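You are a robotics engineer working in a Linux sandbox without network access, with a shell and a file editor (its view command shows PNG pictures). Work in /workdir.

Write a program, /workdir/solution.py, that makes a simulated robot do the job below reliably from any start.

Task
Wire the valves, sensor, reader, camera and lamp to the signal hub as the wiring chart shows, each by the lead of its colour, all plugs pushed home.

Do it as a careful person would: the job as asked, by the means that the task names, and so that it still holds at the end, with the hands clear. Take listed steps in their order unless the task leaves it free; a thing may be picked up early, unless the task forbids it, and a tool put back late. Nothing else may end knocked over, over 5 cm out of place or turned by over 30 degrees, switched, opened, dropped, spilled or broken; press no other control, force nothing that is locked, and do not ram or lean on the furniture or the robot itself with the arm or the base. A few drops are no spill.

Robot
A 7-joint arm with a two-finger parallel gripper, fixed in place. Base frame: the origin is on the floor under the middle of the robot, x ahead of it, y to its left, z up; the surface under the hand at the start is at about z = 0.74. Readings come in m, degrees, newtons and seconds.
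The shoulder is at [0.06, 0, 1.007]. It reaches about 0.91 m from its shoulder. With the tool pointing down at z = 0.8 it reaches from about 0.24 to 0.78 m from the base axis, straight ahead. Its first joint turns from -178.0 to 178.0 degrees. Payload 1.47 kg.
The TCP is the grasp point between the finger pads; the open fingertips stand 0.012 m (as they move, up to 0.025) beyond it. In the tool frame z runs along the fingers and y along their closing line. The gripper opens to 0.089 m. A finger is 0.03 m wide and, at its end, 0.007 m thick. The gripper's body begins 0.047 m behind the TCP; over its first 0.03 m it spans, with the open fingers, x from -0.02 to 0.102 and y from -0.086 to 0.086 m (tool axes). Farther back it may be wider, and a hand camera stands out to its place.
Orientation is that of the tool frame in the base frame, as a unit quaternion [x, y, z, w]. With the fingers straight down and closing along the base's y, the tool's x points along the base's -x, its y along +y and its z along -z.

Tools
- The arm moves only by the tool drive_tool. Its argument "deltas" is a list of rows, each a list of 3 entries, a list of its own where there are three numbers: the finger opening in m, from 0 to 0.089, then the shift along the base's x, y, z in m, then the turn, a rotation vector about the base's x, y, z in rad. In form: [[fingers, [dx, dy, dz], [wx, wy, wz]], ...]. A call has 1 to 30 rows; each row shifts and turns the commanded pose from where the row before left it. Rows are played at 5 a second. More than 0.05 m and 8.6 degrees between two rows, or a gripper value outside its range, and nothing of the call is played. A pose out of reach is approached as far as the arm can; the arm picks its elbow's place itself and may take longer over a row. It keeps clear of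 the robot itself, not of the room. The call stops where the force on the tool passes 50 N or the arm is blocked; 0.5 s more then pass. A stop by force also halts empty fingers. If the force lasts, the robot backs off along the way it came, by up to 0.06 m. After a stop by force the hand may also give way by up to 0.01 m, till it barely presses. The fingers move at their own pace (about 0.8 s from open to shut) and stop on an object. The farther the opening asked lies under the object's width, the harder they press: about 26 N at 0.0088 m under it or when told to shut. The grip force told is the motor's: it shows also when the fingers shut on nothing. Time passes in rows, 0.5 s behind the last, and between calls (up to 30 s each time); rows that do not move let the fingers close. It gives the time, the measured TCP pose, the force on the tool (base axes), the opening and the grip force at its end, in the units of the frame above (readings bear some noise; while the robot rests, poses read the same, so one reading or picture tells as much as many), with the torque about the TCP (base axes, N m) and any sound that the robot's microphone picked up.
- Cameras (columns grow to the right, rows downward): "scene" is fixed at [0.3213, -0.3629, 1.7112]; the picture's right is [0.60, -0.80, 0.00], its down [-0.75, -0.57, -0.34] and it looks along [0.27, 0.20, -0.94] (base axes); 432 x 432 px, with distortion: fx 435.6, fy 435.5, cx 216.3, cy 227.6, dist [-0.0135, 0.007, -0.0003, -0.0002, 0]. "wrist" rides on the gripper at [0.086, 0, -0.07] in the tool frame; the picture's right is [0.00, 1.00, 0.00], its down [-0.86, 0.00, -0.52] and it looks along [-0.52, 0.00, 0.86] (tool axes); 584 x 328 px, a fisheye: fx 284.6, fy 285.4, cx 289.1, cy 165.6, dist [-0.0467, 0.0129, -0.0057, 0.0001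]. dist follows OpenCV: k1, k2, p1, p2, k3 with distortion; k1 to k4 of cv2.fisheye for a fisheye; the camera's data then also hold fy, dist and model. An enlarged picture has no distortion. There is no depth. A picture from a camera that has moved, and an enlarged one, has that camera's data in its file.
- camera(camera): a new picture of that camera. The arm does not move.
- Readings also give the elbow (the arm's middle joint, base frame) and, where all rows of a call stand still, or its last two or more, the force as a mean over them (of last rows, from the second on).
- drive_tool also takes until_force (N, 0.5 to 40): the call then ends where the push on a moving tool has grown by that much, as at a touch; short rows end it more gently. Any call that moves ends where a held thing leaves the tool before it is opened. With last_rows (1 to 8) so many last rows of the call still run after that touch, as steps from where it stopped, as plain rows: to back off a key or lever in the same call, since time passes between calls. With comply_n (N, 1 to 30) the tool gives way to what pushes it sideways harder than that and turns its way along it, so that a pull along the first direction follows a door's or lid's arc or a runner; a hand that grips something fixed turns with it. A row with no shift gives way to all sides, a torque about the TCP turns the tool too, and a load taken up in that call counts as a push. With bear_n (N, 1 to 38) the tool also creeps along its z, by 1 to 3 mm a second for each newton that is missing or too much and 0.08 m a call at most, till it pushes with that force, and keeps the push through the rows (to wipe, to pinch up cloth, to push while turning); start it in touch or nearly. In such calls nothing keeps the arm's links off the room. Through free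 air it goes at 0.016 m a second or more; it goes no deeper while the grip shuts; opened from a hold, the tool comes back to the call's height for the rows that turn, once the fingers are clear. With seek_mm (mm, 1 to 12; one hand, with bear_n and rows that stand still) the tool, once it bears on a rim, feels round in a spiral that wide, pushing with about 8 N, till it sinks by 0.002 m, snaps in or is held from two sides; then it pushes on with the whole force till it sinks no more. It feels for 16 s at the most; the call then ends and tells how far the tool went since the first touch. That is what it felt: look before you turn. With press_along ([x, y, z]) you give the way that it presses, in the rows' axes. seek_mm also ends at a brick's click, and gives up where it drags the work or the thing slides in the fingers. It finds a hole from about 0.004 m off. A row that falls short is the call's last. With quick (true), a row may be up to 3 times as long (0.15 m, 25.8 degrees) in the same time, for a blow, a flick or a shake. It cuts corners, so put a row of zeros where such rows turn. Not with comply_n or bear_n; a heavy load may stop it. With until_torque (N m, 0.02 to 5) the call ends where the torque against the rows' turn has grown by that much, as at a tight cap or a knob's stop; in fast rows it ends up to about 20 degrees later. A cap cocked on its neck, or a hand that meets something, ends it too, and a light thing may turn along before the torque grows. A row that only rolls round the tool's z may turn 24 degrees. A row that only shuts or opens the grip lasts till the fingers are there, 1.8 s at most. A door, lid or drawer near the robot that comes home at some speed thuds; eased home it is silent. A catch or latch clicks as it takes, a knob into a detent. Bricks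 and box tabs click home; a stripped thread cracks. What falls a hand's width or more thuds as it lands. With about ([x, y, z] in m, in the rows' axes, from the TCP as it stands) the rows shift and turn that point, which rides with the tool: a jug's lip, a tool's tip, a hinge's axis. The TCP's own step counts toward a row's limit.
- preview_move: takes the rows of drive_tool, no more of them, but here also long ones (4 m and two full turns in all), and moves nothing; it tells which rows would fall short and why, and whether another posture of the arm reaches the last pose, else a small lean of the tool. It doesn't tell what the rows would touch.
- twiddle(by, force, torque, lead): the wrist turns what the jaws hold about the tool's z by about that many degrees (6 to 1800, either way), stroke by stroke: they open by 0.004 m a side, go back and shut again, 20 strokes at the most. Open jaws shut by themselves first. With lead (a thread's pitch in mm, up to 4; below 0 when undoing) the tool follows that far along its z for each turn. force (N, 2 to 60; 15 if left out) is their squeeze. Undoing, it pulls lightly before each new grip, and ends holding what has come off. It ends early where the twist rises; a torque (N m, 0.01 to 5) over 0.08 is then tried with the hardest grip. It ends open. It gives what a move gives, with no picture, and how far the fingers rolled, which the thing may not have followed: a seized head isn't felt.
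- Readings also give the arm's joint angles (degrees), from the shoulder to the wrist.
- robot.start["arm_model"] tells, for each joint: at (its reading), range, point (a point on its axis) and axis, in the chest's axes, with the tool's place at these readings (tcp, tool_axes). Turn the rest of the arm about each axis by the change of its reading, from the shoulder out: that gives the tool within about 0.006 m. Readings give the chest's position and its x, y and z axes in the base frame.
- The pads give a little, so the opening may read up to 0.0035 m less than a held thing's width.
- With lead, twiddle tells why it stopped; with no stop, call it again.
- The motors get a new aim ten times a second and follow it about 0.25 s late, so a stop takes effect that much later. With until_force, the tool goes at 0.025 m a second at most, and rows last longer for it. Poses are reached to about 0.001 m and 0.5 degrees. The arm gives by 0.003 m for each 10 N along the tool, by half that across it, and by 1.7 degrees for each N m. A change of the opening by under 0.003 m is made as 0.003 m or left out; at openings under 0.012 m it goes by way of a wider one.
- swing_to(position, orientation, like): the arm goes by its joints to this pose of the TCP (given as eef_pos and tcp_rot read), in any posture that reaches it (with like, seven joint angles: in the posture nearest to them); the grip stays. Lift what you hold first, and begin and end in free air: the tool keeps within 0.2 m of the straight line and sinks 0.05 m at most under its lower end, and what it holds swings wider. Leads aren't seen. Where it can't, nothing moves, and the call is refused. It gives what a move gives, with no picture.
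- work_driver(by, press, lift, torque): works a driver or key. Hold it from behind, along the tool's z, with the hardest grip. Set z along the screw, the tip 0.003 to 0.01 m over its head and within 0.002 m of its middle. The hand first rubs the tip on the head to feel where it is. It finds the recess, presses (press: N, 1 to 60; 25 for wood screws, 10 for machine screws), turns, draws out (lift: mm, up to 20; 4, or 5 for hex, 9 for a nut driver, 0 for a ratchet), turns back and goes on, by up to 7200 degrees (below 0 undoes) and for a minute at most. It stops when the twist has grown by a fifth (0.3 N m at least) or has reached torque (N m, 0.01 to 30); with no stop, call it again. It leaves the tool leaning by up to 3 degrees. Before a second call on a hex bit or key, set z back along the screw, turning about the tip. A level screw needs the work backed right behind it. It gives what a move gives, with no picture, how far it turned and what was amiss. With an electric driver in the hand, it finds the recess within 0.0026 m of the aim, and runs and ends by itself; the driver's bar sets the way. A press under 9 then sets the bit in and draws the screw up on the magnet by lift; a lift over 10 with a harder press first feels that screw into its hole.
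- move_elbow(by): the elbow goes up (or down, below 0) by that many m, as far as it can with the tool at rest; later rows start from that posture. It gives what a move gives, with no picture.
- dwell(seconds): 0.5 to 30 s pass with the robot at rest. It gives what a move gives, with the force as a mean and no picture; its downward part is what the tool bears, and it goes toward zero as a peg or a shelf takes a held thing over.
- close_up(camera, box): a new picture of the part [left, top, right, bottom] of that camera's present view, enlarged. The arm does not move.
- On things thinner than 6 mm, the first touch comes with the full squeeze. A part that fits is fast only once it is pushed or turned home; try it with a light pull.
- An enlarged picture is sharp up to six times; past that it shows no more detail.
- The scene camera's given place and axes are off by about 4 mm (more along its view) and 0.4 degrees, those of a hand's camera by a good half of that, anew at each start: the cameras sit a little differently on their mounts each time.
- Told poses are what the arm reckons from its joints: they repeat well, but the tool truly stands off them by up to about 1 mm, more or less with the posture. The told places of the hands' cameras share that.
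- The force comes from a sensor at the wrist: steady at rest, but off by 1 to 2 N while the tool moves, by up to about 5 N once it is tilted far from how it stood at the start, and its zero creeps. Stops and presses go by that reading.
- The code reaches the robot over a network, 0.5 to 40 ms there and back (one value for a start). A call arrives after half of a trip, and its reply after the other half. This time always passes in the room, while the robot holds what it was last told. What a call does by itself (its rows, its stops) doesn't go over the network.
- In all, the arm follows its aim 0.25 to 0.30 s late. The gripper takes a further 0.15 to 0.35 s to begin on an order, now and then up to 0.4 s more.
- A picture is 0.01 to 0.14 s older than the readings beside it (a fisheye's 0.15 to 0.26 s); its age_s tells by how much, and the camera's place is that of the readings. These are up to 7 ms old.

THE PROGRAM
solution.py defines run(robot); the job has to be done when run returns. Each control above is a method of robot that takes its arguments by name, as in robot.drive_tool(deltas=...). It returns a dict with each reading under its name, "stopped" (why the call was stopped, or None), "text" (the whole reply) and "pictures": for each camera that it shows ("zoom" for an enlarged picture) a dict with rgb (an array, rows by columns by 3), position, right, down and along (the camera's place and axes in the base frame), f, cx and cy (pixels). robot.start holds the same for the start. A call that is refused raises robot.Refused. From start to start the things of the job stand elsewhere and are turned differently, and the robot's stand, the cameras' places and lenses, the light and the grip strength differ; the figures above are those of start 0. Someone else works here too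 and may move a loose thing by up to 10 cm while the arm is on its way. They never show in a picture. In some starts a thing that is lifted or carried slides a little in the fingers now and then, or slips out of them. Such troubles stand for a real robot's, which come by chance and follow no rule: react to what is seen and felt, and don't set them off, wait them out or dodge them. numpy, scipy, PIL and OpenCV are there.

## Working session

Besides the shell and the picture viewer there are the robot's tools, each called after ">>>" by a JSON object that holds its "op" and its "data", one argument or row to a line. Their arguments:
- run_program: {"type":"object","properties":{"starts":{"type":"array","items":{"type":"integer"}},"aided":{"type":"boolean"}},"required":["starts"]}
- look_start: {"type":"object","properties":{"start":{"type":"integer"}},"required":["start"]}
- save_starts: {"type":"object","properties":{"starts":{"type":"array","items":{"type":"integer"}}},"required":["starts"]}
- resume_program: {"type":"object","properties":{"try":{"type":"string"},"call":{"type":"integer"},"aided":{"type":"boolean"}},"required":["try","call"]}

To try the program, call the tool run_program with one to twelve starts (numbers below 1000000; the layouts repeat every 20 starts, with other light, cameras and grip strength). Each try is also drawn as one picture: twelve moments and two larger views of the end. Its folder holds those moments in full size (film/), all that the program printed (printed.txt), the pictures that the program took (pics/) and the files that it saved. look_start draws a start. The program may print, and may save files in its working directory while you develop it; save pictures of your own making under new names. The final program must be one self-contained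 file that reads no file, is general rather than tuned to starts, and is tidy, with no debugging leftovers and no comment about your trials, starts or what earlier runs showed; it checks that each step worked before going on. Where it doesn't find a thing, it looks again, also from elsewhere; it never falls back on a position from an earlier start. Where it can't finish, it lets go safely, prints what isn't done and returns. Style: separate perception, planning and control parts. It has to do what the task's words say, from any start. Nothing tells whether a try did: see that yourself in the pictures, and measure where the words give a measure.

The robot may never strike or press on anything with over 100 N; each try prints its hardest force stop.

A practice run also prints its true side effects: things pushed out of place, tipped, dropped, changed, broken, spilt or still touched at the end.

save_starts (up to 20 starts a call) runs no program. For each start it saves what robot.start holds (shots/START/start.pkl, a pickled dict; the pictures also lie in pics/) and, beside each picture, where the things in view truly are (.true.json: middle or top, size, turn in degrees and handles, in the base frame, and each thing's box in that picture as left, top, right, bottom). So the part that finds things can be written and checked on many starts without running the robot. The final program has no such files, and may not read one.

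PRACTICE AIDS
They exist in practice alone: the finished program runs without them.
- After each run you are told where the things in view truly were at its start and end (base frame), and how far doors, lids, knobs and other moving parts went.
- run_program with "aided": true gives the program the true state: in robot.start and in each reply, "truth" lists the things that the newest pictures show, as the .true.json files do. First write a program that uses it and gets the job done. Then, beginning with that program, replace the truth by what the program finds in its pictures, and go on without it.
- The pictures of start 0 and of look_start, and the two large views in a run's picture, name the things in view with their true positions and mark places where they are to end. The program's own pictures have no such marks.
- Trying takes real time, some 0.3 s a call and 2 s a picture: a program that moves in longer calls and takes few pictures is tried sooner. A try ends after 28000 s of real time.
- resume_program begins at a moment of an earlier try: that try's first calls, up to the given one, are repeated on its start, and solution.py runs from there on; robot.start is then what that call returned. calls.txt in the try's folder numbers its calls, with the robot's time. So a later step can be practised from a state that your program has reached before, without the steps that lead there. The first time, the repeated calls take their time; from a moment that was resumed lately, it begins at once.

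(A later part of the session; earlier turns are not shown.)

```bash
cd /workdir && cat src/00_head.py src/50_plan.py src/55_order.py
```

```text
"""Wire the devices on the rail to the signal hub as the wiring chart shows.

Perception   finds the sockets, calibrates the hand camera on them, reads the chart and fits a
             model of a plug to its outline, on the table and between the fingers.
Planning     picks the order of the leads, a grip that is clear of everything, and the arm's posture.
Control      moves the hand, takes a plug and pushes it home by force.
The job at the end of the file ties the three together and checks each step.

Lengths are in metres, angles in degrees. Poses are 4 x 4 matrices. A plug's frame lies in the middle
of its body's front face and a socket's frame in the middle of its mouth; both have x along the
way in and z up.
"""
import contextlib
import functools
import itertools
from dataclasses import dataclass, field

import cv2
import numpy as np
from scipy import ndimage
from scipy.optimize import linear_sum_assignment
from scipy.spatial.transform import Rotation
from scipy.special import ndtr

# ======================================================================================
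# The parts
# ======================================================================================

TABLE_GUESS = 0.74
SOCKET_HEIGHT = 0.040
HUB_PITCH = 0.040
HUB_PLACES = (2.5 - np.arange(6)) * HUB_PITCH
HOUSING_HEIGHT = 0.082
BAND_HEIGHT = 0.0183

BODY_LENGTH = 0.032
BODY_HEIGHT = 0.015
BODY_ROUNDING = 0.003
BOOT_LENGTH = 0.011
BOOT_RADII = (0.00475, 0.00285)
PLUG_LENGTH = BODY_LENGTH + BOOT_LENGTH
CORD_RADIUS = 0.002
CORD_LEG = 0.17
SAME_PLUG = 0.013

FINGER_REACH = 0.0245
FINGER_HALF_WIDTH = 0.015
WIDE_OPEN = 0.089

HUES = {"red": 357.0, "yellow": 48.0, "green": 138.0, "blue": 221.0, "purple": 268.0}
COLOURS = (*HUES, "black")


@dataclass(frozen=True)
class PlugKind:
    """A kind of plug: the mouth of its socket, the width of its body, the length of its tip."""
    mouth: tuple
    width: float
    tip: float
    keyed: bool


PLUG_KINDS = (
    PlugKind((0.0065, 0.0065), 0.015, 0.0095, False),
    PlugKind((0.0045, 0.0045), 0.015, 0.0140, False),
    PlugKind((0.0134, 0.0057), 0.019, 0.0090, True),
    PlugKind((0.0131, 0.0092), 0.019, 0.0130, True),
)


@dataclass(eq=False)
class Socket:
    """A socket: whether a plug is in it, whether that was seen to be home, and what it has taken to fill it."""
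    pose: np.ndarray
    kind: PlugKind
    name: str = "a socket"
    filled: bool = False
    home: bool = False
    setbacks: int = 0
    tows: int = 0
    unplugs: int = 0
    grips: list = field(default_factory=list)

    def gap(self, plug):
        """How far a plug stands out."""
        return -(invert(self.pose) @ plug)[0, 3]


@dataclass(eq=False)
class Lead:
    """A row of the chart, and where its loose plugs were last seen. Its sockets are listed from left to right.
    beneath holds the colours of the cords that it lay on at first, leap how far it is to go to get across them."""
    colour: str
    sockets: list
    last_seen: list = field(default_factory=list)
    beneath: set = field(default_factory=set)
    leap: float = 0.0

    @property
    def kind(self):
        return self.sockets[0].kind

    @property
    def open_sockets(self):
        return [socket for socket in self.sockets if not socket.filled]

    @property
    def missing(self):
        return max(len(self.open_sockets) - len(self.last_seen), 0)

    def other_end(self, socket):
        return self.sockets[socket is self.sockets[0]]

    def nearest(self, plug):
        return min(self.last_seen, key=lambda old: apart(old, plug), default=None)

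    def is_new(self, plug):
        return all(apart(old, plug) > 2 * SAME_PLUG for old in self.last_seen)

    def note(self, found):
        """Keep the loose plugs that were just seen, each in place of the nearest that was seen before."""
        def offset(old):
            return min((apart(old, new) for new in found), default=np.inf)

        others = sorted((old for old in self.last_seen if offset(old) > SAME_PLUG), key=offset, reverse=True)
        self.last_seen = (found + others)[:len(self.open_sockets)]

    def forget(self, plug):
        self.last_seen = [old for old in self.last_seen if old is not self.nearest(plug)]


@dataclass(eq=False)
class Step:
    """A loose plug, the socket that it is meant for, and the stretch along the rail in which it should wait.
    A keyed plug may lie on its narrow side."""
    lead: Lead
    plug: np.ndarray
    socket: Socket
    lane: tuple = (-np.inf, np.inf)
    on_side: bool = False

    @property
    def width(self):
        return BODY_HEIGHT if self.on_side else self.lead.kind.width


@dataclass
class Rail:
    """The row of housings. Its frame lies in their common front face, at the middle of the hub."""
    pose: np.ndarray
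    hub: list
    devices: list

    @property
    def sockets(self):
        return self.hub + self.devices

    @property
    def table(self):
        return self.pose[2, 3] - SOCKET_HEIGHT

    @property
    def yaw(self):
        return yaw_of(self.pose)

    @property
    def ends(self):
        places = [self.along(socket.pose) for socket in self.sockets]
        return min(places) - 0.035, max(places) + 0.035

    def along(self, pose):
        """How far to the left of the hub's middle a pose lies."""
        return (invert(self.pose) @ pose)[1, 3]

    def lying(self, plug):
        """The pose of a plug that lies flat on the table under this one."""
        return level((*plug[:2, 3], self.table + BODY_HEIGHT / 2), yaw_of(plug))


class Trouble(Exception):
    """A step did not work."""


def attempt(step, *arguments):
    """Do a step. Gives its result, or None after telling what went wrong; a fit may also fail on an odd picture."""
    try:
        return step(*arguments)
    except (Trouble, ValueError, cv2.error) as trouble:
        print(f"Setback: {trouble}.")
        return None


# ======================================================================================
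# Geometry
# ======================================================================================

def frame(position=(0.0, 0.0, 0.0), rotation=np.eye(3)):
    pose = np.eye(4)
    pose[:3, :3], pose[:3, 3] = rotation, position
    return pose


def shift(x=0.0, y=0.0, z=0.0):
    return frame((x, y, z))


def turn(axis, degrees):
    return frame(rotation=Rotation.from_euler(axis, degrees, degrees=True).as_matrix())


def nudge(vector):
    """The pose of a shift and a rotation vector in radians."""
    return frame(vector[:3], cv2.Rodrigues(np.array(vector[3:], float))[0])


def invert(pose):
    return frame(-pose[:3, :3].T @ pose[:3, 3], pose[:3, :3].T)


def apply(pose, points):
    return np.asarray(points, float) @ pose[:3, :3].T + pose[:3, 3]


def rotation_between(start, end):
    """The rotation vector, in base axes and radians, that turns one pose into the other."""
    return Rotation.from_matrix(end[:3, :3] @ start[:3, :3].T).as_rotvec()


def distance(a, b):
    return float(np.linalg.norm(a[:3, 3] - b[:3, 3]))


def apart(plug, other):
    """The distance between the middles of two plugs' bodies."""
    return distance(plug @ shift(-BODY_LENGTH / 2), other @ shift(-BODY_LENGTH / 2))


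def yaw_of(pose):
    return bearing(pose[:, 0])


def bearing(point):
    return float(np.degrees(np.arctan2(point[1], point[0])))


def level(position, yaw):
    return frame(position) @ turn("z", yaw)


def leaning(lean):
    """The tool in a level frame: fingers down, camera behind, the wrist leaning back."""
    return turn("y", 180.0 - lean)


def flattened(pose):
    return level(pose[:3, 3], yaw_of(pose))


def joint_twists(model, chest, angles):
    """How the hand is nudged, in the base frame, by a radian of each joint: the columns of a matrix."""
    link, twists = chest, []
    changes = np.radians(np.subtract(angles, model["at"]))
    for point, axis, change in zip(model["point"], np.array(model["axis"]), changes):
        direction = link[:3, :3] @ axis
        twists.append([*np.cross(apply(link, point), direction), *direction])
        link = link @ nudge([*point, *axis * change]) @ frame(np.negative(point))
    return np.array(twists).T


def robust_step(values, slopes, misses, tolerance, noise, trust=1.0):
    """The step for values, each expected within 1 of zero, that makes up for the misses best.
    Misses that stay beyond the tolerance count little."""
    step = np.zeros(len(values))
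    for _ in range(6):
        weights = trust / (1 + ((misses - slopes @ step) / tolerance) ** 2) / noise ** 2
        normal = slopes.T @ (slopes * weights[:, None]) + np.eye(len(values))
        step = np.linalg.solve(normal, slopes.T @ (weights * misses) - values)
    return step


def grid(*axes):
    return np.stack(np.meshgrid(*axes, indexing="ij"), -1).reshape(-1, len(axes))


def block(low, high, step):
    return grid(*[np.linspace(a, b, int(np.ceil((b - a) / step)) + 1) for a, b in zip(low, high)])


# ======================================================================================
# Planning: postures and grips
# ======================================================================================

SHOULDER = (0.06, 0.0, 1.007)
WRIST_BEHIND = 0.247
WRIST_ASIDE = 0.076
LONGEST_STRETCH = 0.632
STRETCHES = (0.40, 0.50, 0.56, 0.60, 0.62, 0.64)
TWIST_LIMITS = (42.0, 34.0, 27.5, 21.0, 16.5, 10.0)
POSTURES = (-1, 1)
OVER_TABLE = 0.0018
OVER_CORDS = 0.0048
HALF_WAY_UP = 0.009
HANGING = 0.011
BEST_LEAN = 17.0
BODY_GRIPS = (0.0195, 0.025, 0.030, 0.035)
TOW_GRIPS = (0.004, 0.012, 0.020, 0.028, 0.037, 0.049, 0.055)
GAPS = (0.006, 0.0035, 0.0018)
SKEWS = (0.0, 12.0, -12.0, 24.0, -24.0, 36.0, -36.0)
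SKEW_COST = 0.03
RELEASE_GAP = 0.008
SEARCHED_SPACE = ((-0.085, 0.025, 0.002), (-0.032, 0.0321, 0.001), (0.002, 0.045, 0.002))


@dataclass
class Grip:
    """The tool's pose around a plug, the plug's pose once the fingers have set it straight, the opening to come
    down with, the thickness that the fingers should shut on, and how bad the choice is."""
    tool: np.ndarray
    plug: np.ndarray
    opening: float
    thickness: float
    cost: float

    @property
    def on_boot(self):
        return self.thickness < BODY_HEIGHT


@functools.cache
def gripper_points(opening):
    """Points that fill the gripper, in the tool's frame."""
    inner = opening / 2
    half = np.vstack([
        block((-FINGER_HALF_WIDTH, inner, 0.016), (FINGER_HALF_WIDTH, inner + 0.007, FINGER_REACH), 0.005),
        block((-FINGER_HALF_WIDTH, inner, -0.015), (FINGER_HALF_WIDTH, inner + 0.012, 0.016), 0.007),
        block((-0.012, inner, -0.030), (0.012, inner + 0.026, -0.015), 0.013),
        block((-0.020, 0.0, -0.047), (0.020, 0.065, -0.030), 0.02),
        block((-0.028, 0.0, -0.120), (0.028, 0.050, -0.047), 0.028),
        block((-0.058, 0.0, -0.120), (-0.030, 0.018, -0.080), 0.02),
        block((0.070, 0.0, -0.100), (0.107, 0.045, -0.067), 0.04)])
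    return np.vstack([half, half * [1, -1, 1]])


def plug_boxes(pose, width):
    """A plug as obstacles, each a frame with a low and a high corner."""
    half, boot = BODY_HEIGHT / 2, BOOT_RADII[0] - 0.001
    return [(pose, (-BODY_LENGTH, -width / 2, -half), (0.0, width / 2, half)),
            (pose, (-PLUG_LENGTH, -boot, -boot), (-BODY_LENGTH, boot, boot))]


def rail_boxes(rail, but=None):
    """The housings, what may stand on the devices, the chart behind them and the plugs that are in."""
    floor = rail.pose @ shift(z=-SOCKET_HEIGHT)
    low, high = rail.ends
    boxes = [(floor, (0.0, low - 0.02, 0.0), (0.2, high + 0.02, HOUSING_HEIGHT)),
             (floor, (0.065, low, 0.0), (0.3, high, 0.2))]
    boxes += [(socket.pose, (0.008, -0.035, 0.0), (0.1, 0.035, 0.125)) for socket in rail.devices]
    for socket in rail.sockets:
        if socket.filled and socket is not but:
            boxes += plug_boxes(socket.pose, socket.kind.width)
    return boxes


def least_distance(points, boxes):
    """How near points come to the obstacles, below zero where they are inside one."""
    least, middle = np.inf, frame(points.mean(0))
    for pose, low, high in boxes:
        if distance(pose, middle) < 0.15 + np.linalg.norm(np.subtract(high, low)):
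            local = apply(invert(pose), points)
            least = min(least, np.maximum(low - local, local - high).max(1).min())
    return least


def clearance(tool, opening, boxes):
    return least_distance(apply(tool, gripper_points(round(opening, 4))), boxes)


def stretch_and_twist(tool):
    """For a pose, how far the wrist is from the shoulder, and how far the tool is turned to the right of that line."""
    x, y, z = apply(invert(tool @ shift(z=-WRIST_BEHIND)), SHOULDER)
    return np.hypot(np.hypot(x, y) - WRIST_ASIDE, z), -bearing((x, y))


def in_reach(tool, spare=0.0):
    """Whether the wrist gets to its place for a pose with the elbow still bent."""
    return stretch_and_twist(tool)[0] + spare < LONGEST_STRETCH


def steepest(pose_for, least_lean):
    """The pose with the least lean that is well in reach."""
    poses = [pose_for(lean) for lean in np.arange(least_lean, 50.0, 1.0)]
    return next((pose for pose in poses if in_reach(pose, 0.016)), poses[-1])


def room_to_turn(posture, tools):
    """How many degrees the last joint has to spare at the worst of these poses. It lives on the elbow's
    standing out to one side, which a stretched arm does less."""
    stretches, twists = np.transpose([stretch_and_twist(tool) for tool in tools])
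    return min(np.interp(stretches, STRETCHES, TWIST_LIMITS) - posture * twists)


def best_room(tools):
    return max(room_to_turn(posture, tools) for posture in POSTURES)


def choose_posture(tools, present):
    """The side for the elbow, -1 for right or 1 for left, that leaves the last joint room for all these poses."""
    if present is not None and room_to_turn(present, tools) > 3:
        return present
    return max(POSTURES, key=lambda posture: room_to_turn(posture, tools))


def tool_around(plug, floor, back, lean, side=0.0):
    """The tool with its fingertips on both sides of a plug, their middle this far back from its front,
    their lowest corner no lower than floor."""
    underside = apply(plug, [-min(back, BODY_LENGTH), 0, 0])[2] - BODY_HEIGHT / 2
    height = max(floor, underside + 0.0005) + FINGER_HALF_WIDTH * np.sin(np.radians(lean)) - plug[2, 3]
    return flattened(plug) @ shift(-back, side, height) @ leaning(lean) @ shift(z=-FINGER_REACH)


def skewed(plug, back, skew):
    """How a plug lies after fingers have shut on it that stood at an angle to it, this far back from its front."""
    pivot = apply(plug, (-back, 0.0, 0.0))
    return level(pivot, skew) @ frame(-pivot) @ plug


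def contact_share(tool, plug):
    """How much of the flat of the plug's side the pads cover."""
    flat = BODY_HEIGHT / 2 - BODY_ROUNDING
    side = block((BODY_ROUNDING - BODY_LENGTH, 0, -flat), (-BODY_ROUNDING, 0, flat), 0.001)
    local = apply(invert(tool) @ plug, side)
    return float(np.mean((np.abs(local[:, 0]) < FINGER_HALF_WIDTH) & (local[:, 2] < FINGER_REACH - 0.001)))
< truncated lines 433-490 >
...           tool = tool_around(plug, self.rail.table + height, back, lean, (left - right) / 2)
            opening = breadth + left + right
            room = clearance(tool, opening, self.boxes)
            if room > 0.0 and in_reach(tool):
                lying, hanging = self.cords(back, lean, skew, *(breadth / 2 + gap + 0.007 for gap in (right, left)))
                tried = sum(np.exp(-distance(tool, grip.tool) / 0.01) for grip in self.step.socket.grips)
                cost = (0.0005 / min(left, right, room + 0.0005) + 0.0001 / max(left, right) + 1.5 * hanging
                        + (0.8 if height == OVER_TABLE else 0.1) * lying + 0.5 * tried + SKEW_COST * abs(skew))
                yield Grip(tool, plug, opening, thickness, cost)


def plugging_grips(around, skew):
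    """The grips by which a plug can be taken and pushed into its socket."""
    socket = around.step.socket
    fixed = rail_boxes(around.rail, but=socket)
    for back, lean in itertools.product(BODY_GRIPS, (5, 10, 15, 20, 25)):
        plug = skewed(around.plug, back, skew)
        tool = tool_around(plug, around.rail.table + OVER_TABLE, back, lean)
        seated = socket.pose @ invert(plug) @ tool
        if (not in_reach(seated) or best_room([tool, seated]) < 0
                or clearance(seated, around.lead.kind.width + RELEASE_GAP, fixed) < 0.002):
            continue
        for grip in around.grips(back, lean, skew):
            share = contact_share(grip.tool, plug)
            grip.cost += 1.2 * max(0.5 - share, 0.0) + 0.015 * abs(lean - BEST_LEAN)
            if share > 0.15:
                yield grip


def towing_grips(around, skew):
    """The grips for dragging a plug out into the open, by its body or its boot."""
    for back, lean in itertools.product(TOW_GRIPS, (0, 7, 14)):
        for grip in around.grips(back, lean, skew):
            corner = apply(grip.tool, (-FINGER_HALF_WIDTH, 0.0, FINGER_REACH))[2] - around.plug[2, 3]
            grip.cost += 0.15 + 60 * max(corner + 0.002, 0.0) if grip.on_boot else 0.0
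            if grip.on_boot or contact_share(grip.tool, grip.plug) > 0.12:
                yield grip


def best_grip(grips, around):
    """The best of the plugging or the towing grips, or None. Skewed ones are worked out only where they may pay."""
    best = None
    for skew in SKEWS:
        if best is None or best.cost > SKEW_COST * abs(skew):
            best = min(filter(None, [best, *grips(around, skew)]), key=lambda grip: grip.cost, default=None)
    return best


# ======================================================================================
# Planning: the hanging cords
# ======================================================================================

def bend_between(seated, other):
    """Where the middle of a cord lies, seen from above, when its plugs have two poses: it makes a V."""
    first, second = (apply(pose, (-PLUG_LENGTH, 0.0, 0.0))[:2] for pose in (seated, other))
    span = np.linalg.norm(second - first) + 1e-6
    away = (second - first)[::-1] * [-1, 1] / span
    away *= -np.sign(away @ seated[:2, 0])
    return (first + second) / 2 + away * np.sqrt(max(CORD_LEG ** 2 - span ** 2 / 4, 0.0))


def hanging_cord(seated, drift):
    """Points along a plug in a socket and its cord, which drifts aside at an angle, and how unsure each is."""
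    t = np.linspace(0, 1, 30)[:, None]
    cord = 2 * t * (1 - t) * [-0.05, 0.0, 0.0] + t ** 2 * apply(turn("z", drift), (-CORD_LEG, 0.0, 0.0))
    points = np.vstack([np.outer(np.linspace(0, -PLUG_LENGTH, 8), [1, 0, 0]), cord - [PLUG_LENGTH, 0, 0]])
    return apply(seated, points), 0.002 + 0.08 * np.append(np.zeros(8), np.linalg.norm(cord, axis=1))


def cord_from(socket, lead, loose=None):
    """The cord that hangs from a socket while the lead's other plug lies loose at a pose, or else is in too."""
    other = lead.other_end(socket).pose if loose is None else loose
    bend = apply(invert(socket.pose @ shift(-PLUG_LENGTH)), (*bend_between(socket.pose, other), 0.0))
    limit = 90 if loose is None else 18
    return hanging_cord(socket.pose, np.clip(bearing(-bend), -limit, limit))


def present_cords(leads):
    """The cord that hangs from each filled socket, by lead and socket."""
    return {(lead, socket): cord_from(socket, lead, next(iter(lead.last_seen), None))
            for lead in leads for socket in lead.sockets if socket.filled}


def cover(cords, plug, width):
    """How likely cords are to be in the way of the fingers at a plug, or to be lifted with it."""
    chances = [0.0]
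    for points, spread in cords:
        x, y, _ = apply(invert(flattened(plug)), points).T
        beside = ndtr(-np.maximum(np.abs(x + 0.025) - 0.021, np.abs(y) - width / 2 - 0.012) / spread)
        behind = ndtr((0.008 - np.abs(y)) / spread) * ramp(x, -0.12, -0.06) * (x < 0)
        chances.append(np.max(beside + 0.25 * behind))
    return float(max(chances))


def worst_cover(leads, step, hanging):
    """The lead and the filled socket whose cord most likely hangs over a step's plug, or None.
    hanging tells how much of each colour was seen there."""
    chances = {(lead, socket): cover([cord], step.plug, step.lead.kind.width) + 0.5 * hanging.get(lead.colour, 0.0)
               - distance(socket.pose, step.plug) for (lead, socket), cord in present_cords(leads).items()}
    worst = max(chances, key=chances.get, default=None)
    return worst if worst and chances[worst] > 0.15 else None


def crosses(cords, start, end):
    """Whether the straight way of a plug between two poses meets any of the cords."""
    way = [frame(share * (end[:3, 3] - start[:3, 3])) @ start for share in np.linspace(0.3, 1.0, 6)]
    return any(cover(cords, plug, 0.0) > 0.4 for plug in way)


# ======================================================================================
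# Planning: the order of the plugs, and where they wait
# ======================================================================================

SOCKET_MARGIN = 0.027
PLUG_SPACING = 0.044
LANE_SLACK = 0.010
BEYOND_RAIL = 0.06
BEST_SPAN = 0.10
MOST_TOWS = 3
TIPPING = 45.0


def steps_of(leads, rail):
    """What is left to do. A lead's left plug belongs to its left socket."""
    return [Step(lead, plug, socket) for lead in leads for plug, socket in
            zip(sorted(lead.last_seen, key=lambda plug: -rail.along(plug)), lead.open_sockets)]


def place_of(plug, rail):
    return rail.along(plug @ shift(-BODY_LENGTH / 2))


def off_lane(place, lane):
    """How far to the left a plug has to go to be in a lane."""
    return np.clip(place, *lane) - place


class Plan:
    """The leads are wired in layers: each whole lead in turn, over the cords of those before it. Until then its
    plugs wait in lanes outside the stretch that those cords hang across. The order is the one with the fewest
    plugs to move into their lanes. row lists the steps from right to left."""

    def __init__(self, steps, rail, hand_pose):
        self.rail, self.hand_place = rail, rail.along(hand_pose)
        bound_for = {step: place_of(step.plug, rail) + step.lead.leap * (not step.socket.tows) for step in steps}
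        self.middles = {step.lead: np.mean([bound_for[end] for end in steps if end.lead is step.lead])
                        for step in steps}
        self.spans = {lead: [rail.along(socket.pose) for socket in lead.sockets] for lead in self.middles}
        self.row = sorted(steps, key=lambda step: (self.middles[step.lead], place_of(step.plug, rail)))
        self.places = np.array([place_of(step.plug, rail) for step in self.row])
        self.movable = np.array([step.socket.tows + step.socket.setbacks < MOST_TOWS for step in self.row])
        self.room = np.add(rail.ends, (-BEYOND_RAIL, BEYOND_RAIL))
        self.order = min(itertools.permutations(self.middles), key=self.cost)
        for step, *lane in zip(self.row, *self.lanes(self.order)):
            step.lane = lane

    def lanes(self, order):
        """The right and the left ends of the row's lanes when the leads are wired in an order."""
        right, left = np.repeat(self.room[:, None], len(self.row), 1)
        for i, step in enumerate(self.row):
            margin = SOCKET_MARGIN + step.lead.kind.width / 2
            for earlier in order[:order.index(step.lead)]:
                if self.middles[earlier] < self.middles[step.lead]:
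                    right[i] = max(right[i], max(self.spans[earlier]) + margin)
                else:
                    left[i] = min(left[i], min(self.spans[earlier]) - margin)
        stagger = PLUG_SPACING * np.arange(len(self.row))
        return (np.maximum.accumulate(right - stagger) + stagger,
                np.minimum.accumulate((left - stagger)[::-1])[::-1] + stagger)

    def cost(self, order):
        """About how many tows an order takes. A lead that is begun comes first, unless it was unplugged again."""
        right, left = self.lanes(order)
        moves = np.abs(off_lane(self.places, (right, left)))
        tows = np.where(self.movable, 1.0, 3.0) @ (moves > LANE_SLACK) + 5 * moves.sum()
        way = np.abs(np.diff([self.hand_place, *map(self.middles.get, order)])).sum()
        waiting = order[0].open_sockets
        urge = 0.5 * (len(waiting) == 1) - 1.5 * sum(socket.unplugs for socket in waiting)
        return tows + 50 * np.maximum(right - left, 0.0).sum() + 0.2 * way - urge

    def next_tow(self):
        """The nearest step whose plug has to move to its lane and has no other to wait for, or None."""
        moves = off_lane(self.places, self.lanes(self.order))
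        ways = np.append(np.sign(moves) * (np.abs(moves) > LANE_SLACK) * self.movable, 0).astype(int)
        ready = [step for i, step in enumerate(self.row) if ways[i] and ways[i + ways[i]] != ways[i]]
        return min(ready, key=lambda step: abs(self.middles[step.lead] - self.hand_place), default=None)

    def next_plug(self):
        """The step of the first lead that leaves its other plug best. A narrow V of cord shoves that plug
        against the rail, a wide one swings it round."""
        steps = [step for step in self.row if step.lead is self.order[0]]

        def cost(end):
            span = (self.rail.along(steps[end].socket.pose) - place_of(steps[end - 1].plug, self.rail)) * (2 * end - 1)
            return max(20 * (BEST_SPAN - span), 2 * (span - BEST_SPAN)) + 0.15 * steps[end].socket.setbacks

        return steps[min(range(len(steps)), key=cost)]


def make_plan(steps, rail, hand_pose):
    """A Plan that drags no cord from under another lead's plugs: that lead is lifted across it first."""
    plan = Plan(steps, rail, hand_pose)
    tow = plan.next_tow()
    for lead in plan.order:
        if tow and tow.lead.colour in lead.beneath and not lead.leap:
            lead.leap = 2 * (plan.middles[tow.lead] - plan.middles[lead])
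            return Plan(steps, rail, hand_pose)
    return plan


def awkwardness(plug, socket):
    """How near the last joint comes to its stop on the way from a plug to a socket: 0 with room to spare."""
    return np.interp(best_room([usual_hold(plug), usual_hold(socket.pose)]), (-60.0, 8.0, 16.0), (12.0, 0.2, 0.0))


def towed(step, place):
    """How a step's plug lies when it is moved to a place: it points away from its cord's middle.
    That follows half way, unless the other plug is in and holds it."""
    bend = apply(step.plug, (-PLUG_LENGTH - CORD_LEG, 0.0, 0.0)) + (place - step.plug[:3, 3]) / 2
    spot = level(place, bearing(place - bend))
    other = step.lead.other_end(step.socket)
    return level(place, bearing(place[:2] - bend_between(other.pose, spot))) if other.filled else spot


def posture_for_tow(step, grip, rail, present):
    """The posture that suits a grip and the turn of its plug on the way to its lane."""
    aside = rail.pose[:3, 1] * off_lane(place_of(step.plug, rail), step.lane)
    spot = towed(step, step.plug[:3, 3] + aside)
    return choose_posture([grip.tool, spot @ invert(flattened(grip.plug)) @ grip.tool], present)


def roll_for(step, grip, posture):
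    """The roll with which a plug is laid down: one that lay on its side is tipped towards the elbow, to fall flat."""
    return turn("x", -posture * TIPPING if step.on_side and not grip.on_boot else 0.0)


def plan_spot(step, others, grip, cords, boxes, table_map, posture):
    """Where to lay a step's plug down: near by and in its lane, with room for the fingers on both sides, out of
    the way of hanging cords, with its own cord off the other steps and not squeezed so that it springs forward."""
    lead, rail = step.lead, table_map.rail
    hold = roll_for(step, grip, posture) @ invert(flattened(grip.plug)) @ grip.tool
    foreign = [colour for colour in COLOURS if colour != lead.colour]
    under = block((-0.045, -0.011, 0.0), (0.012, 0.011, 0.0), 0.003)
    beside = block((-0.040, -0.024, 0.0), (0.0, 0.024, 0.0), 0.003)
    far_end = lead.other_end(step.socket)
    mate = next((other.plug for other in others if other.lead is lead), far_end.pose)
    side = 1 if step.socket is lead.sockets[0] else -1
    anchor = step.plug @ shift(-PLUG_LENGTH - CORD_LEG) if far_end.filled and not step.socket.filled else None

    def cost_of(spot):
        clutter = sum(clutter_at([table_map], apply(spot, zone), foreign, 0.3).mean() for zone in (under, beside))
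        own = [hanging_cord(spot, 0.0)] + ([cord_from(far_end, lead, spot)] if far_end.filled else [])
        covering = sum(cover(own, other.plug, other.lead.kind.width) for other in others)
        crossed = side * (rail.along(spot) - rail.along(mate)) < 0
        move, bend = distance(spot, rail.lying(step.plug)), spot @ shift(-PLUG_LENGTH - CORD_LEG)
        strain = abs(distance(bend, spot) - distance(bend, mate))
        squeeze = 0.0 if anchor is None else PLUG_LENGTH + CORD_LEG - distance(anchor, spot)
        cramped = (invert(rail.pose) @ spot)[0, 3] + 0.06
        return (4 * clutter + 2 * cover(cords, spot, lead.kind.width + 0.008) + 0.5 * covering + crossed
                + 60 * abs(off_lane(place_of(spot, rail), step.lane)) + awkwardness(spot, step.socket)
                + 3 * move + (move < LANE_SLACK) + 6 * strain + 15 * max(squeeze, 0.0) + 9 * max(cramped, 0.0))

    def feasible(spot):
        tool = spot @ hold
        return (distance(spot, mate) < 0.3 and in_reach(tool) and room_to_turn(posture, [tool]) > 0
                and clearance(tool, grip.opening, boxes) > 0.001
                and least_distance(apply(spot, np.vstack([under, beside])), boxes) > 0.005)

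    across = np.clip(rail.along(step.plug), *step.lane) + np.arange(-0.12, 0.121, 0.005)
    places = apply(rail.pose, grid(np.arange(-0.045, -0.17, -0.015), across, [BODY_HEIGHT / 2 - SOCKET_HEIGHT]))
    spot = next(filter(feasible, sorted((towed(step, place) for place in places), key=cost_of)), None)
    if spot is None:
        raise Trouble(f"there is no free place for the {lead.colour} plug")
    return spot
```

```bash
cd /workdir && sed -n 140,205p src/50_plan.py; cat src/60_hand.py
```

```text
    """How much of the flat of the plug's side the pads cover."""
    flat = BODY_HEIGHT / 2 - BODY_ROUNDING
    side = block((BODY_ROUNDING - BODY_LENGTH, 0, -flat), (-BODY_ROUNDING, 0, flat), 0.001)
    local = apply(invert(tool) @ plug, side)
    return float(np.mean((np.abs(local[:, 0]) < FINGER_HALF_WIDTH) & (local[:, 2] < FINGER_REACH - 0.001)))


def thickness_at(back, width):
    """What the fingers shut on when their middle is this far back from a plug's front."""
    on_boot = back - FINGER_HALF_WIDTH - BODY_LENGTH
    return width if on_boot < 0 else 2 * float(np.interp(on_boot, (0, BOOT_LENGTH), BOOT_RADII))


def usual_hold(plug):
    """The tool around a plug that has nothing near it."""
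    return tool_around(plug, plug[2, 3] - BODY_HEIGHT / 2 + OVER_TABLE, 0.021, BEST_LEAN)


def seated_grip(plug, lead):
    """The grip on a plug that is in a socket."""
    return Grip(usual_hold(plug), plug, lead.kind.width + RELEASE_GAP, lead.kind.width, 0.0)


class Surroundings:
    """A step's plug and what is around it: solid things as boxes, cords as clutter in the maps."""

    def __init__(self, step, rail, boxes, maps):
        self.step, self.plug, self.lead, self.rail, self.boxes = step, step.plug, step.lead, rail, boxes
        ground = level((*self.plug[:2, 3], rail.table), yaw_of(self.plug))
        points = grid(*(np.arange(*span) for span in SEARCHED_SPACE))
        x, y, z = points.T
        parts = np.array_split(apply(ground, points), 4)
        clutter = {colour: np.concatenate([clutter_at(maps, part, [colour]) for part in parts]) for colour in COLOURS}
        own_half_width = np.where(x > -BODY_LENGTH - 0.004, self.lead.kind.width / 2, 0.005)
        clutter[self.lead.colour] *= np.abs(y) > own_half_width + 0.003
        above = (x > -0.055) & (x < 0.0) & (np.abs(y) < self.lead.kind.width / 2 + 0.013) & (z > HANGING)
        self.hanging = {colour: min(amount[above].sum() / 40, 1.0) for colour, amount in clutter.items()}
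        clutter = np.max(list(clutter.values()), axis=0)
        self.points, self.clutter = points[clutter > 0.1], clutter[clutter > 0.1]

    def cords(self, back, lean, skew, right, left):
        """How much cord lies on the table, and how much hangs above it, where the fingers come down
        between right and left of their middle; each from 0 to 1."""
        x, y, z = apply(turn("z", -skew) @ shift(back), self.points).T
        off_middle = np.abs(x + z * np.tan(np.radians(lean)))
        swept = (off_middle < FINGER_HALF_WIDTH + 0.002) & (y > -right) & (y < left)
        return (min(self.clutter[swept & (z < 0.003)].sum() / 12, 1.0),
                min(self.clutter[swept & (z > HANGING)].sum() / 40, 1.0))

    def roofed(self, grip):
        """Whether something hangs over the plug ahead of the fingers, so that it cannot be lifted where it lies."""
        x, y, z = self.points.T
        ahead = apply(invert(flattened(self.plug)) @ grip.tool, (-FINGER_HALF_WIDTH, 0.0, FINGER_REACH))[0]
        roof = (x > ahead) & (x < self.lead.kind.tip) & (np.abs(y) < self.step.width / 2) & (z > BODY_HEIGHT + 0.004)
        return self.clutter[roof].sum() > 30

    def grips(self, back, lean, skew):
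        """The ways to come down around the plug at one place, lean and skew. What was tried before costs more."""
        plug, thickness = skewed(self.plug, back, skew), thickness_at(back, self.step.width)
        breadth = (thickness + 2 * FINGER_HALF_WIDTH * abs(np.sin(np.radians(skew)))) / np.cos(np.radians(skew))
        heights = (HALF_WAY_UP,) if self.step.on_side and thickness == BODY_HEIGHT else (OVER_TABLE, OVER_CORDS)
        for left, right, height in itertools.product(GAPS, GAPS, heights):
            tool = tool_around(plug, self.rail.table + height, back, lean, (left - right) / 2)
            opening = breadth + left + right
            room = clearance(tool, opening, self.boxes)
            if room > 0.0 and in_reach(tool):
# ======================================================================================
# Control: the hand
# ======================================================================================

SHUT = 0.0
STILL = ([0.0] * 3, [0.0] * 3)
REST_PLACE = (0.44, 0.0, 1.03)
UPRIGHT_PLACE = (0.5316, 0.0, 0.9787)
TURNING_PLACE = (0.61, 0.0, 0.94)
ELBOW_HEIGHT = 1.11


class OutOfReach(Trouble):
    """The arm stopped short of a pose."""


class Hand:
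    """The arm, the gripper and the camera on it."""

    def __init__(self, robot):
        self.robot = robot
        self.calibration = Calibration()
        self.opening = WIDE_OPEN
        self.posture = None
        self.sounds = []
        self.read(robot.start)
        self.wide = self.view_of(robot.start["pictures"]["wrist"])
        self.mount = invert(self.told) @ self.wide.told

    def read(self, reading):
        """Take in the readings after a move."""
        chest = frame(reading["chest position"], np.transpose(reading["chest axes"]))
        self.reading = reading
        self.told = frame(reading["eef_pos"], Rotation.from_quat(reading["tcp_rot"]).as_matrix())
        self.twists = joint_twists(self.robot.start["arm_model"], chest, reading["joint angles"])

    @property
    def pose(self):
        return self.calibration.tool(self.told, self.twists)

    @property
    def force(self):
        return np.array(self.reading.get("mean force", self.reading["force"]), float)

    @property
    def joints(self):
        return self.reading["joint angles"]

    @property
    def width(self):
        return self.reading["opening"]

    def call(self, control, **arguments):
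        """Use one of the robot's controls, and keep what was heard meanwhile."""
        try:
            reply = getattr(self.robot, control)(**arguments)
        except self.robot.Refused as refusal:
            raise Trouble(f"the robot refused: {refusal}") from refusal
        self.sounds += [line for line in reply["text"].splitlines() if line.startswith("heard")]
        return reply

    def heard(self, sound):
        return any(sound in line for line in self.sounds)

    def forget(self, sound):
        self.sounds = [line.replace(sound, "") for line in self.sounds]

    def drive(self, steps, **options):
        """Play rows of a shift and a turn. False where the robot stopped them early."""
        rows = [[float(self.opening), list(map(float, move)), list(map(float, spin))] for move, spin in steps]
        for first in range(0, len(rows), 30):
            self.read(self.call("drive_tool", deltas=rows[first:first + 30], **options))
            if "out of reach" in self.reading["text"]:
                self.posture = None
                raise OutOfReach("a pose is out of reach")
            if self.reading["stopped"]:
                return False
        return True

    def steps(self, waypoints, stride, swivel):
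        steps = []
        for start, end in zip((self.pose, *waypoints), waypoints):
            move, spin = end[:3, 3] - start[:3, 3], rotation_between(start, end)
            count = int(max(np.linalg.norm(move) / stride, np.degrees(np.linalg.norm(spin)) / swivel)) + 1
            steps += [(move / count, spin / count)] * count
        return steps

    def move(self, *waypoints, stride=0.04, rest=1):
        """Go through free air."""
        if not self.drive(self.steps(waypoints, stride, 7.0) + [STILL] * rest):
            raise Trouble(f"the arm was stopped: {self.reading['stopped']}")

    def feel(self, *waypoints, force, stride=0.005):
        """Go slowly until the way ends or something resists. True where the way was free."""
        return self.drive(self.steps(waypoints, stride, 3.0), until_force=force)

    def slide(self, held, target):
        """Shift, without turning, until something held is at a place. The joints then keep their
        direction, and their play does not show."""
        self.move(frame(target[:3, 3] - (self.pose @ held)[:3, 3]) @ self.pose, stride=0.005)

    def set_fingers(self, opening):
        self.opening = opening
        self.drive([STILL] * 3)

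    def rise_to(self, tool):
        """Go up and back from the rail, as far as the arm can, and on to a pose high over the table."""
        away = frame((-0.04 * (self.pose[0, 3] > 0.52), 0.0, max(0.92 - self.pose[2, 3], 0.0)))
        try:
            self.move(away @ self.pose, tool, rest=0)
        except OutOfReach:
            self.move(tool, rest=0)

    def retire(self):
        self.rise_to(frame(REST_PLACE) @ leaning(20))

    def unfold(self):
        """Take the upper arm through the upright, from leaning back to leaning forward. The first joint then
        has room for the whole table."""
        with contextlib.suppress(OutOfReach):
            self.retire()
        spin, tool = (self.joints[0] - self.joints[2]) / 2, level(UPRIGHT_PLACE, 180) @ leaning(0)
        self.read(self.call("swing_to", position=list(UPRIGHT_PLACE), like=[spin, 0, -spin, 115, 0, 65, 0],
                            orientation=Rotation.from_matrix(tool[:3, :3]).as_quat().tolist()))
        if self.reading["stopped"]:
            raise Trouble(f"the arm was stopped: {self.reading['stopped']}")
        self.move(level(TURNING_PLACE, 180) @ leaning(0), rest=0)

    def take_posture(self, posture):
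        """Bring the elbow to one side. It comes up and over the top when the hand makes a full turn on the spot."""
        if posture == self.posture:
            return
        self.posture = None
        if self.joints[1] < 10:
            self.unfold()
        self.rise_to(frame(TURNING_PLACE) @ leaning(0))
        if self.joints[6] * posture < 0:
            self.move(*(level(TURNING_PLACE, -posture * yaw) @ leaning(0) for yaw in (120, 240, 360)), rest=0)
        if self.reading["elbow"][2] > ELBOW_HEIGHT + 0.03:
            self.read(self.call("move_elbow", by=ELBOW_HEIGHT - self.reading["elbow"][2]))
        if self.joints[6] * posture < 0 or self.joints[1] < 10:
            raise Trouble("the elbow did not go to its side")
        self.posture = posture

    def travel(self, tool):
        """Go to a pose with empty fingers, over the top of the plugs and cords, and come to rest for a picture.
        For that it will do to come near."""
        self.take_posture(choose_posture([tool], self.posture))
        try:
            self.move(tool, rest=2)
        except OutOfReach:
            self.drive([STILL] * 2)

    def viewpoint(self, point, span, lean, yaw, rise=0.0):
        """The tool's pose from which a point shows span away, rise degrees above the picture's middle.
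        It leans more than asked where the arm needs that."""
        sight = self.mount @ turn("x", rise) @ shift(z=span)
        return steepest(lambda lean: level(point, yaw) @ leaning(lean) @ frame(-sight[:3, 3]), lean)

    def view_of(self, picture):
        return View(picture, self.twists, self.calibration)

    def look(self):
        return self.view_of(self.call("camera", camera="wrist")["pictures"]["wrist"])

    def look_closely(self, point, radius):
        """An enlarged picture of what lies within a radius of a point."""
        camera = self.calibration.camera(self.told @ self.mount, self.twists)
        half = int(np.clip(radius * self.wide.focal[0] / distance(camera, frame(point)), 50, 160))
        column, row = np.clip(self.wide.project(point, camera), half, self.wide.size - half).astype(int).tolist()
        box = [column - half, row - half, column + half, row + half]
        return self.view_of(self.call("close_up", camera="wrist", box=box)["pictures"]["zoom"])
```

```bash
cd /workdir && cat src/62_look.py src/65_handle.py
```

```text
# ======================================================================================
# Control: looking
# ======================================================================================

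SCAN_PLACES = ((-0.11, -0.24), (-0.11, 0.0), (-0.11, 0.22), (-0.06, 0.11), (-0.06, -0.12), (-0.2, -0.36),
               (-0.24, -0.14), (-0.24, 0.14), (-0.2, 0.36), (-0.05, 0.34), (-0.05, -0.36))
FAINT_PLUG = 0.5


def survey(hand, offset):
    """Find the sockets, calibrate the camera on them and read the chart. Gives the rail and the leads.
    offset shifts the places from which it looks."""
    hand.opening, hand.calibration = WIDE_OPEN, Calibration()
    for across in (-0.04, 0.12, -0.16):
        hand.travel(hand.viewpoint((0.70, across + offset, TABLE_GUESS + SOCKET_HEIGHT), 0.34, 25, 0))
        face = find_hub(hand.look())
        if face is not None:
            break
    else:
        raise Trouble("the hub was not found")

    def look_at(place, span, lean, yaw, radius):
        point = apply(face, place)
        hand.travel(hand.viewpoint(point + [0.0, offset, 0.0], span, lean, yaw_of(face) + yaw, rise=6.0))
        return hand.look_closely(point, radius)

    chart = look_at((0.14, 0.0, 0.15), 0.46, 45, 0, 0.23)
    views = [look_at((0.0, across, 0.0), span, lean, yaw, 0.15) for across, span, lean, yaw in (
        (0.0, 0.32, 44, 0), (0.0, 0.22, 28, 0), (0.0, 0.30, 3, 0), (0.0, 0.27, 28, -32), (0.23, 0.25, 33, 0),
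        (-0.23, 0.25, 33, 0), (0.0, 0.27, 28, 35))]
    _, face, places, _ = calibrate(views, face, HUB_PLACES)
    places = list(places)
    for pose, _ in itertools.chain(*(scan_face(view, face) for view in views)):
        place = (invert(face) @ pose)[1, 3]
        if np.abs(np.subtract(places, place)).min() > 0.02:
            places.append(place)
    calibration, face, places, kinds = calibrate(views, face, places)
    calibration.balance = white_balance(views[1], face)
    hand.calibration = calibration
    sockets = [Socket(face @ shift(y=place), kind) for place, kind in zip(places, kinds)]
    rail = Rail(face, sockets[:len(HUB_PLACES)], [socket for socket in sockets[len(HUB_PLACES):] if socket.kind])
    for number, socket in enumerate(rail.hub, 1):
        socket.name = f"hub {number}"
    chart.pose = calibration.camera(chart.told, chart.twists)
    chart.rgb *= calibration.balance
    rows = read_chart(chart, rail)
    if len(rows) != len(rail.hub) or len(rows) > len(rail.devices):
        raise Trouble("the chart's rows and the devices' sockets do not tally")
    leads = match_chart(rows, rail, views)
    rail.devices = [socket for socket in rail.devices if any(socket in lead.sockets for lead in leads)]
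    return rail, leads


class Lookout:
    """Takes the camera to what has to be seen, and keeps track of the loose plugs."""

    def __init__(self, hand, rail, leads):
        self.hand, self.rail, self.leads = hand, rail, leads

    def look_down(self, point):
        """Map the table around a point, from as steeply above as the arm can, and note the plugs on it."""
        point = (min(point[0], self.rail.pose[0, 3] - 0.05), point[1], self.rail.table)
        self.hand.opening = 0.03
        self.hand.travel(self.hand.viewpoint(point, 0.27, 0.0, bearing(point), rise=12.0))
        table_map = TableMap(self.hand.look(), self.rail)
        for lead in self.leads:
            lead.note(table_map.loose_plugs(lead))
            if not any(socket.grips for socket in self.rail.sockets):
                lead.beneath |= table_map.cords_beneath(lead)
        return table_map

    def look_into_doubts(self, lead, table_map):
        """Enlarge what may be a lead's missing plug. Notes it if it is, and gives what still shows only faintly."""
        doubts = []
        for _, pose in [entry for entry in table_map.sightings(lead) if lead.is_new(entry[1])][:2]:
            if lead.missing:
                closer = TableMap(self.hand.look_closely(pose[:3, 3], 0.065), self.rail)
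                lead.note(closer.loose_plugs(lead))
                doubts += [(score, lead, pose) for score, pose in closer.sightings(lead) if score > FAINT_PLUG]
        return doubts

    def scan_table(self):
        """Look over the table from one place after another until no loose plug is missing.
        At last the best of the faint sightings have to do."""
        doubts = []
        for place in SCAN_PLACES:
            if any(lead.missing for lead in self.leads):
                table_map = self.look_down(apply(self.rail.pose, (*place, 0.0)))
                for lead in self.leads:
                    doubts += self.look_into_doubts(lead, table_map) if lead.missing else []
        for _, lead, pose in sorted(doubts, key=lambda doubt: -doubt[0]):
            if lead.missing and lead.is_new(pose):
                lead.note([pose])

    def views_of(self, step):
        """Enlarged pictures of a lying plug from above, from aside and from behind. Setbacks vary the places."""
        hand, tries = self.hand, step.socket.setbacks
        middle = apply(step.plug, (-0.03, 0.0, 0.0))
        behind = steepest(lambda lean: shift(z=0.075) @ tool_around(step.plug, self.rail.table, 0.02, lean), 12.0)
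        if not in_reach(behind) or clearance(behind, hand.opening, rail_boxes(self.rail)) < 0.005:
            behind = hand.viewpoint(middle, 0.2, 12.0, bearing(middle), rise=6.0)
        posture = choose_posture([behind, usual_hold(step.socket.pose)], hand.posture)
        hand.take_posture(posture if room_to_turn(posture, [behind]) > 0 else choose_posture([behind], hand.posture))
        aside = np.array([0.0, np.copysign(0.1, middle[1]) * (-1) ** tries, 0.0])
        beside = hand.viewpoint(middle - aside, 0.22, 12.0, bearing(middle - aside), rise=12.0)
        above = hand.viewpoint(middle + 0.15 * (tries % 3) * aside, 0.25, 0.0, bearing(middle), rise=14.0)
        views = []
        for tool in (beside, above, behind):
            hand.travel(tool)
            views.append(hand.look_closely(middle, 0.065))
        return [views[1], views[0], views[2]]

    def inspect(self, step):
        """Measure a step's plug, and give its surroundings."""
        rail, lead, views = self.rail, step.lead, self.views_of(step)
        maps = [TableMap(view, rail) for view in views]
        nearby = [pose for _, pose in maps[0].sightings(lead)
                  if lead.nearest(pose) is step.plug and apart(pose, step.plug) < 0.03]
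        guess = max([*nearby[:1], step.plug], key=lambda pose: fit_plug(views[:1], pose, lead, ON_TABLE)[1])
        plug, share = fit_lying_plug(views, guess, lead, rail)
        if share < 0.4:
            if not nearby:
                lead.forget(step.plug)
            lead.note([pose for pose in maps[0].loose_plugs(lead) if apart(pose, step.plug) > SAME_PLUG])
            raise Trouble(f"the {lead.colour} plug is not where it seemed to be")
        lead.forget(step.plug)
        step.on_side, boxes, measured = lies_on_side(plug), rail_boxes(rail), [(lead, plug)]
        step.plug = plug = flattened(plug) if step.on_side else plug
        for other in self.leads:
            found = [pose for pose in maps[0].loose_plugs(other) if apart(pose, plug) > SAME_PLUG]
            other.note([plug] + found if other is lead else found)
            for pose in other.last_seen:
                if pose is not plug:
                    if apart(pose, plug) < 0.06:
                        pose = fit_plug(views[:1], pose, other, ON_TABLE)[0]
                        measured.append((other, pose))
                    boxes += plug_boxes(pose, other.kind.width)
        for table_map, (owner, pose) in itertools.product(maps, measured):
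            table_map.explain(owner, pose)
        return Surroundings(step, rail, boxes, maps)

    def plug_at(self, lead, socket):
        """The pose of the lead's plug in a socket, seen from above or else from behind. None where none shows."""
        hand, middle = self.hand, apply(socket.pose, (-0.02, 0.0, 0.0))
        for tool in (hand.viewpoint(middle, 0.22, 2.0, self.rail.yaw, rise=14.0),
                     frame((-0.01, 0.0, 0.07)) @ usual_hold(socket.pose)):
            hand.travel(tool)
            view = hand.look_closely(middle, 0.04)
            mouth = measure_band(view, socket.pose)
            plug, share = fit_seated_plug(view, mouth, lead)
            if share > 0.55:
                return socket.pose @ invert(mouth) @ plug
        return None


# ======================================================================================
# Control: handling a plug
# ======================================================================================

ENTER_FORCE = 10.0
ENTERED = 0.003
CATCH = 0.0055
PUSH_FORCES = (22.0, 32.0)
SEARCHES = (0.003, 0.005)
YIELD = 0.00032
TOW_HEIGHT = 0.03
CARRY_HEIGHT = 0.068


class Handling:
    """One plug from the grip to the letting go, which ends the with-block. After trouble on the way
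    it is laid back first. held is its pose in the tool's frame."""

    def __init__(self, hand, rail, lead):
        self.hand, self.rail, self.lead = hand, rail, lead
        self.held = self.refuge = None

    def __enter__(self):
        return self

    def __exit__(self, trouble, *_):
        hand = self.hand
        if trouble and self.refuge is not None:
            attempt(self.lay, self.refuge, CARRY_HEIGHT)
        if hand.opening == SHUT:
            hand.set_fingers(hand.width + RELEASE_GAP)
        hand.move(hand.pose @ shift(z=-0.065), stride=0.02)

    @property
    def plug(self):
        return self.hand.pose @ self.held

    @property
    def gripping(self):
        return self.hand.width > 0.003

    @property
    def place(self):
        """The plug's pose in the rail's frame."""
        return invert(self.rail.pose) @ self.plug

    def take(self, grip):
        """Come down around the plug and shut the fingers on it."""
        hand, lead, plug = self.hand, self.lead, grip.plug
        hand.opening = grip.opening
        hand.move(grip.tool @ shift(z=-0.07), grip.tool @ shift(z=-0.055), stride=0.02, rest=0)
        hand.feel(grip.tool @ shift(z=-0.022), force=4.0)
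        for force in (3.0, 6.0):
            if hand.feel(frame(grip.tool[:3, 3], hand.pose[:3, :3]), force=force, stride=0.003):
                break
            if (invert(grip.tool) @ hand.pose)[2, 3] > -0.005:
                hand.move(hand.pose @ shift(z=-0.0004 * force))
                break
        else:
            raise Trouble(f"a finger came down on something beside the {lead.colour} plug")
        hand.set_fingers(SHUT)
        thinner, thicker = (0.004, 0.004) if grip.on_boot else (0.0015, 0.00075)
        if not -thinner < hand.width - grip.thickness < thicker:
            raise Trouble(f"the fingers did not shut on the {lead.colour} plug alone")
        held = invert(hand.pose) @ plug
        self.held = shift(held[0, 3], 0.0, held[2, 3]) @ turn("y", np.degrees(np.arctan2(-held[2, 0], held[0, 0])))
        self.refuge = self.rail.lying(plug @ shift(-0.04 * (plug[2, 3] > self.rail.table + 0.03)))

    def tool_for(self, place):
        return self.rail.pose @ place @ invert(self.held)

    def lead_along(self, *places, force=6.0):
        """Take the plug through poses in the rail's frame, stopping if it is lost or its cord holds it back."""
        if not self.hand.feel(*map(self.tool_for, places), force=force, stride=0.02):
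            raise Trouble(f"the {self.lead.colour} plug was lost or held back on its way")

    def lay(self, spot, height):
        """Carry the plug at a height over the table to a spot and lower it there, or where the way ends."""
        here, there, up = self.place, invert(self.rail.pose) @ spot, height - SOCKET_HEIGHT
        self.refuge = None
        try:
            if self.gripping:
                self.lead_along(level((min(here[0, 3], -0.03), here[1, 3], up), yaw_of(here)),
                                level((*there[:2, 3], up), yaw_of(there)), frame((*there[:2, 3], up), there[:3, :3]))
        finally:
            if self.gripping:
                self.hand.feel(frame((0.0, 0.0, spot[2, 3] - self.plug[2, 3])) @ self.hand.pose, force=3.0)
            self.lead.note([self.rail.lying(self.plug)])

    def draw_back(self):
        """Pull the plug back along its cord, just off the table."""
        self.lead_along(self.place @ shift(z=0.004), self.place @ shift(-0.04, 0.0, 0.006))

    def carry(self, socket):
        """Bring the plug over the other plugs to its socket."""
        here, up = self.place, CARRY_HEIGHT - SOCKET_HEIGHT
        before, along = -self.lead.kind.tip - 0.021, self.rail.along(socket.pose)
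        back = min(here[0, 3], before - 0.01)
        self.lead_along(level((back, here[1, 3], up), yaw_of(here)), shift(back, along, up), shift(before, along, up))
        if self.hand.heard("pop"):
            raise Trouble(f"the hand with the {self.lead.colour} plug caught a cord and pulled that cord's plug out")

    def touch_housing(self, socket):
        """Learn how far the plug stands out of the fingers by touching the housing under a socket with its tip."""
        tip, along = self.lead.kind.tip, self.rail.along(socket.pose)
        self.lead_along(shift(-tip - 0.021, along, -0.012))
        if self.hand.feel(self.tool_for(shift(0.012 - tip, along, -0.012)), force=3.0, stride=0.0015):
            raise Trouble(f"the {self.lead.colour} plug has slid too far into the fingers")
        self.held = self.held @ shift(-tip - self.place[0, 3])
        self.hand.move(self.plug @ shift(-0.01) @ invert(self.held), stride=0.005, rest=0)

    def aim(self, socket, touched):
        """From just before and below a socket, measure the plug in the fingers and the mouth in one picture.
        Gives the mouth's pose."""
        hand, lead = self.hand, self.lead
        self.lead_along(shift(-lead.kind.tip - 0.021, self.rail.along(socket.pose), -0.009))
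        hand.drive([STILL])
        view = hand.look_closely(apply(self.plug, (-0.008, 0.0, 0.004)), 0.038)
        plug, share = fit_held_plug(view, self.plug, lead, touched)
        room = clearance(socket.pose @ invert(plug) @ hand.pose, hand.width, rail_boxes(self.rail, but=socket))
        if share < 0.25 or room < 0.0 or abs(hand.width - lead.kind.width) > 0.002:
            raise Trouble(f"the {lead.colour} plug does not sit well in the fingers")
        self.held = invert(hand.pose) @ plug
        mouth = measure_mouth(view, socket.pose, 0.004)
        return socket.pose if mouth is None else mouth[0]

    def push_home(self, mouth, search):
        """Set the plug's tip into a mouth, feeling round for it by search where it meets the rim, and push.
        Gives whether it snapped in, and how far it stayed out."""
        hand, tip, inward = self.hand, self.lead.kind.tip, mouth[:3, 0]

        def outcome():
            return hand.heard("snap"), -(invert(mouth) @ self.plug)[0, 3]

        def push(rows, force, **feeling):
            hand.drive([STILL] * rows, bear_n=force, press_along=list(inward), **feeling)
            return outcome()

        hand.move(mouth @ shift(-tip - 0.013) @ invert(self.held), stride=0.01)
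        for gap in (0.008, 0.003):
            hand.slide(self.held @ shift(tip), mouth @ shift(-gap))
        free = hand.force
        hand.forget("snap")
        snapped, gap = push(7, ENTER_FORCE)
        if not snapped and gap > CATCH:
            self.give_way(free - ENTER_FORCE * inward, 2.0)
            snapped, gap = outcome()
        if not snapped and gap > tip - ENTERED:
            snapped, gap = push(2, PUSH_FORCES[0], seek_mm=round(1000 * search))
        for force in PUSH_FORCES:
            if not snapped and gap < tip - ENTERED:
                snapped, gap = push(9, force)
        self.give_way(free - 1.5 * inward, 3.5)
        return snapped, gap

    def give_way(self, wanted, tolerance):
        """Yield to the force on the tool until it is the wanted one. That frees a tip which the arm's
        springiness has pressed aside, and keeps the arm from springing when it lets go."""
        for _ in range(4):
            load = self.hand.force - wanted
            if np.linalg.norm(load) < tolerance:
                return
            self.hand.drive([(YIELD * load, np.zeros(3)), STILL, STILL])

    def withdraw(self):
        """Pull the plug straight back until its tip is clear of the housing. Its own pop is no news."""
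        another_popped = self.hand.heard("pop")
        self.lead_along(shift(min(-self.lead.kind.tip - 0.008 - self.place[0, 3], 0.0)) @ self.place, force=25.0)
        if not another_popped:
            self.hand.forget("pop")

    def insert(self, socket):
        """Aim the plug and push it until it snaps in or is felt to be all the way in."""
        for again, search in enumerate(SEARCHES):
            if again:
                self.touch_housing(socket)
            snapped, gap = self.push_home(self.aim(socket, touched=again > 0), search)
            if snapped or (again and -0.005 < gap < 0.0005):
                return
            self.withdraw()
        raise Trouble(f"the {self.lead.colour} plug did not go into {socket.name}")
```

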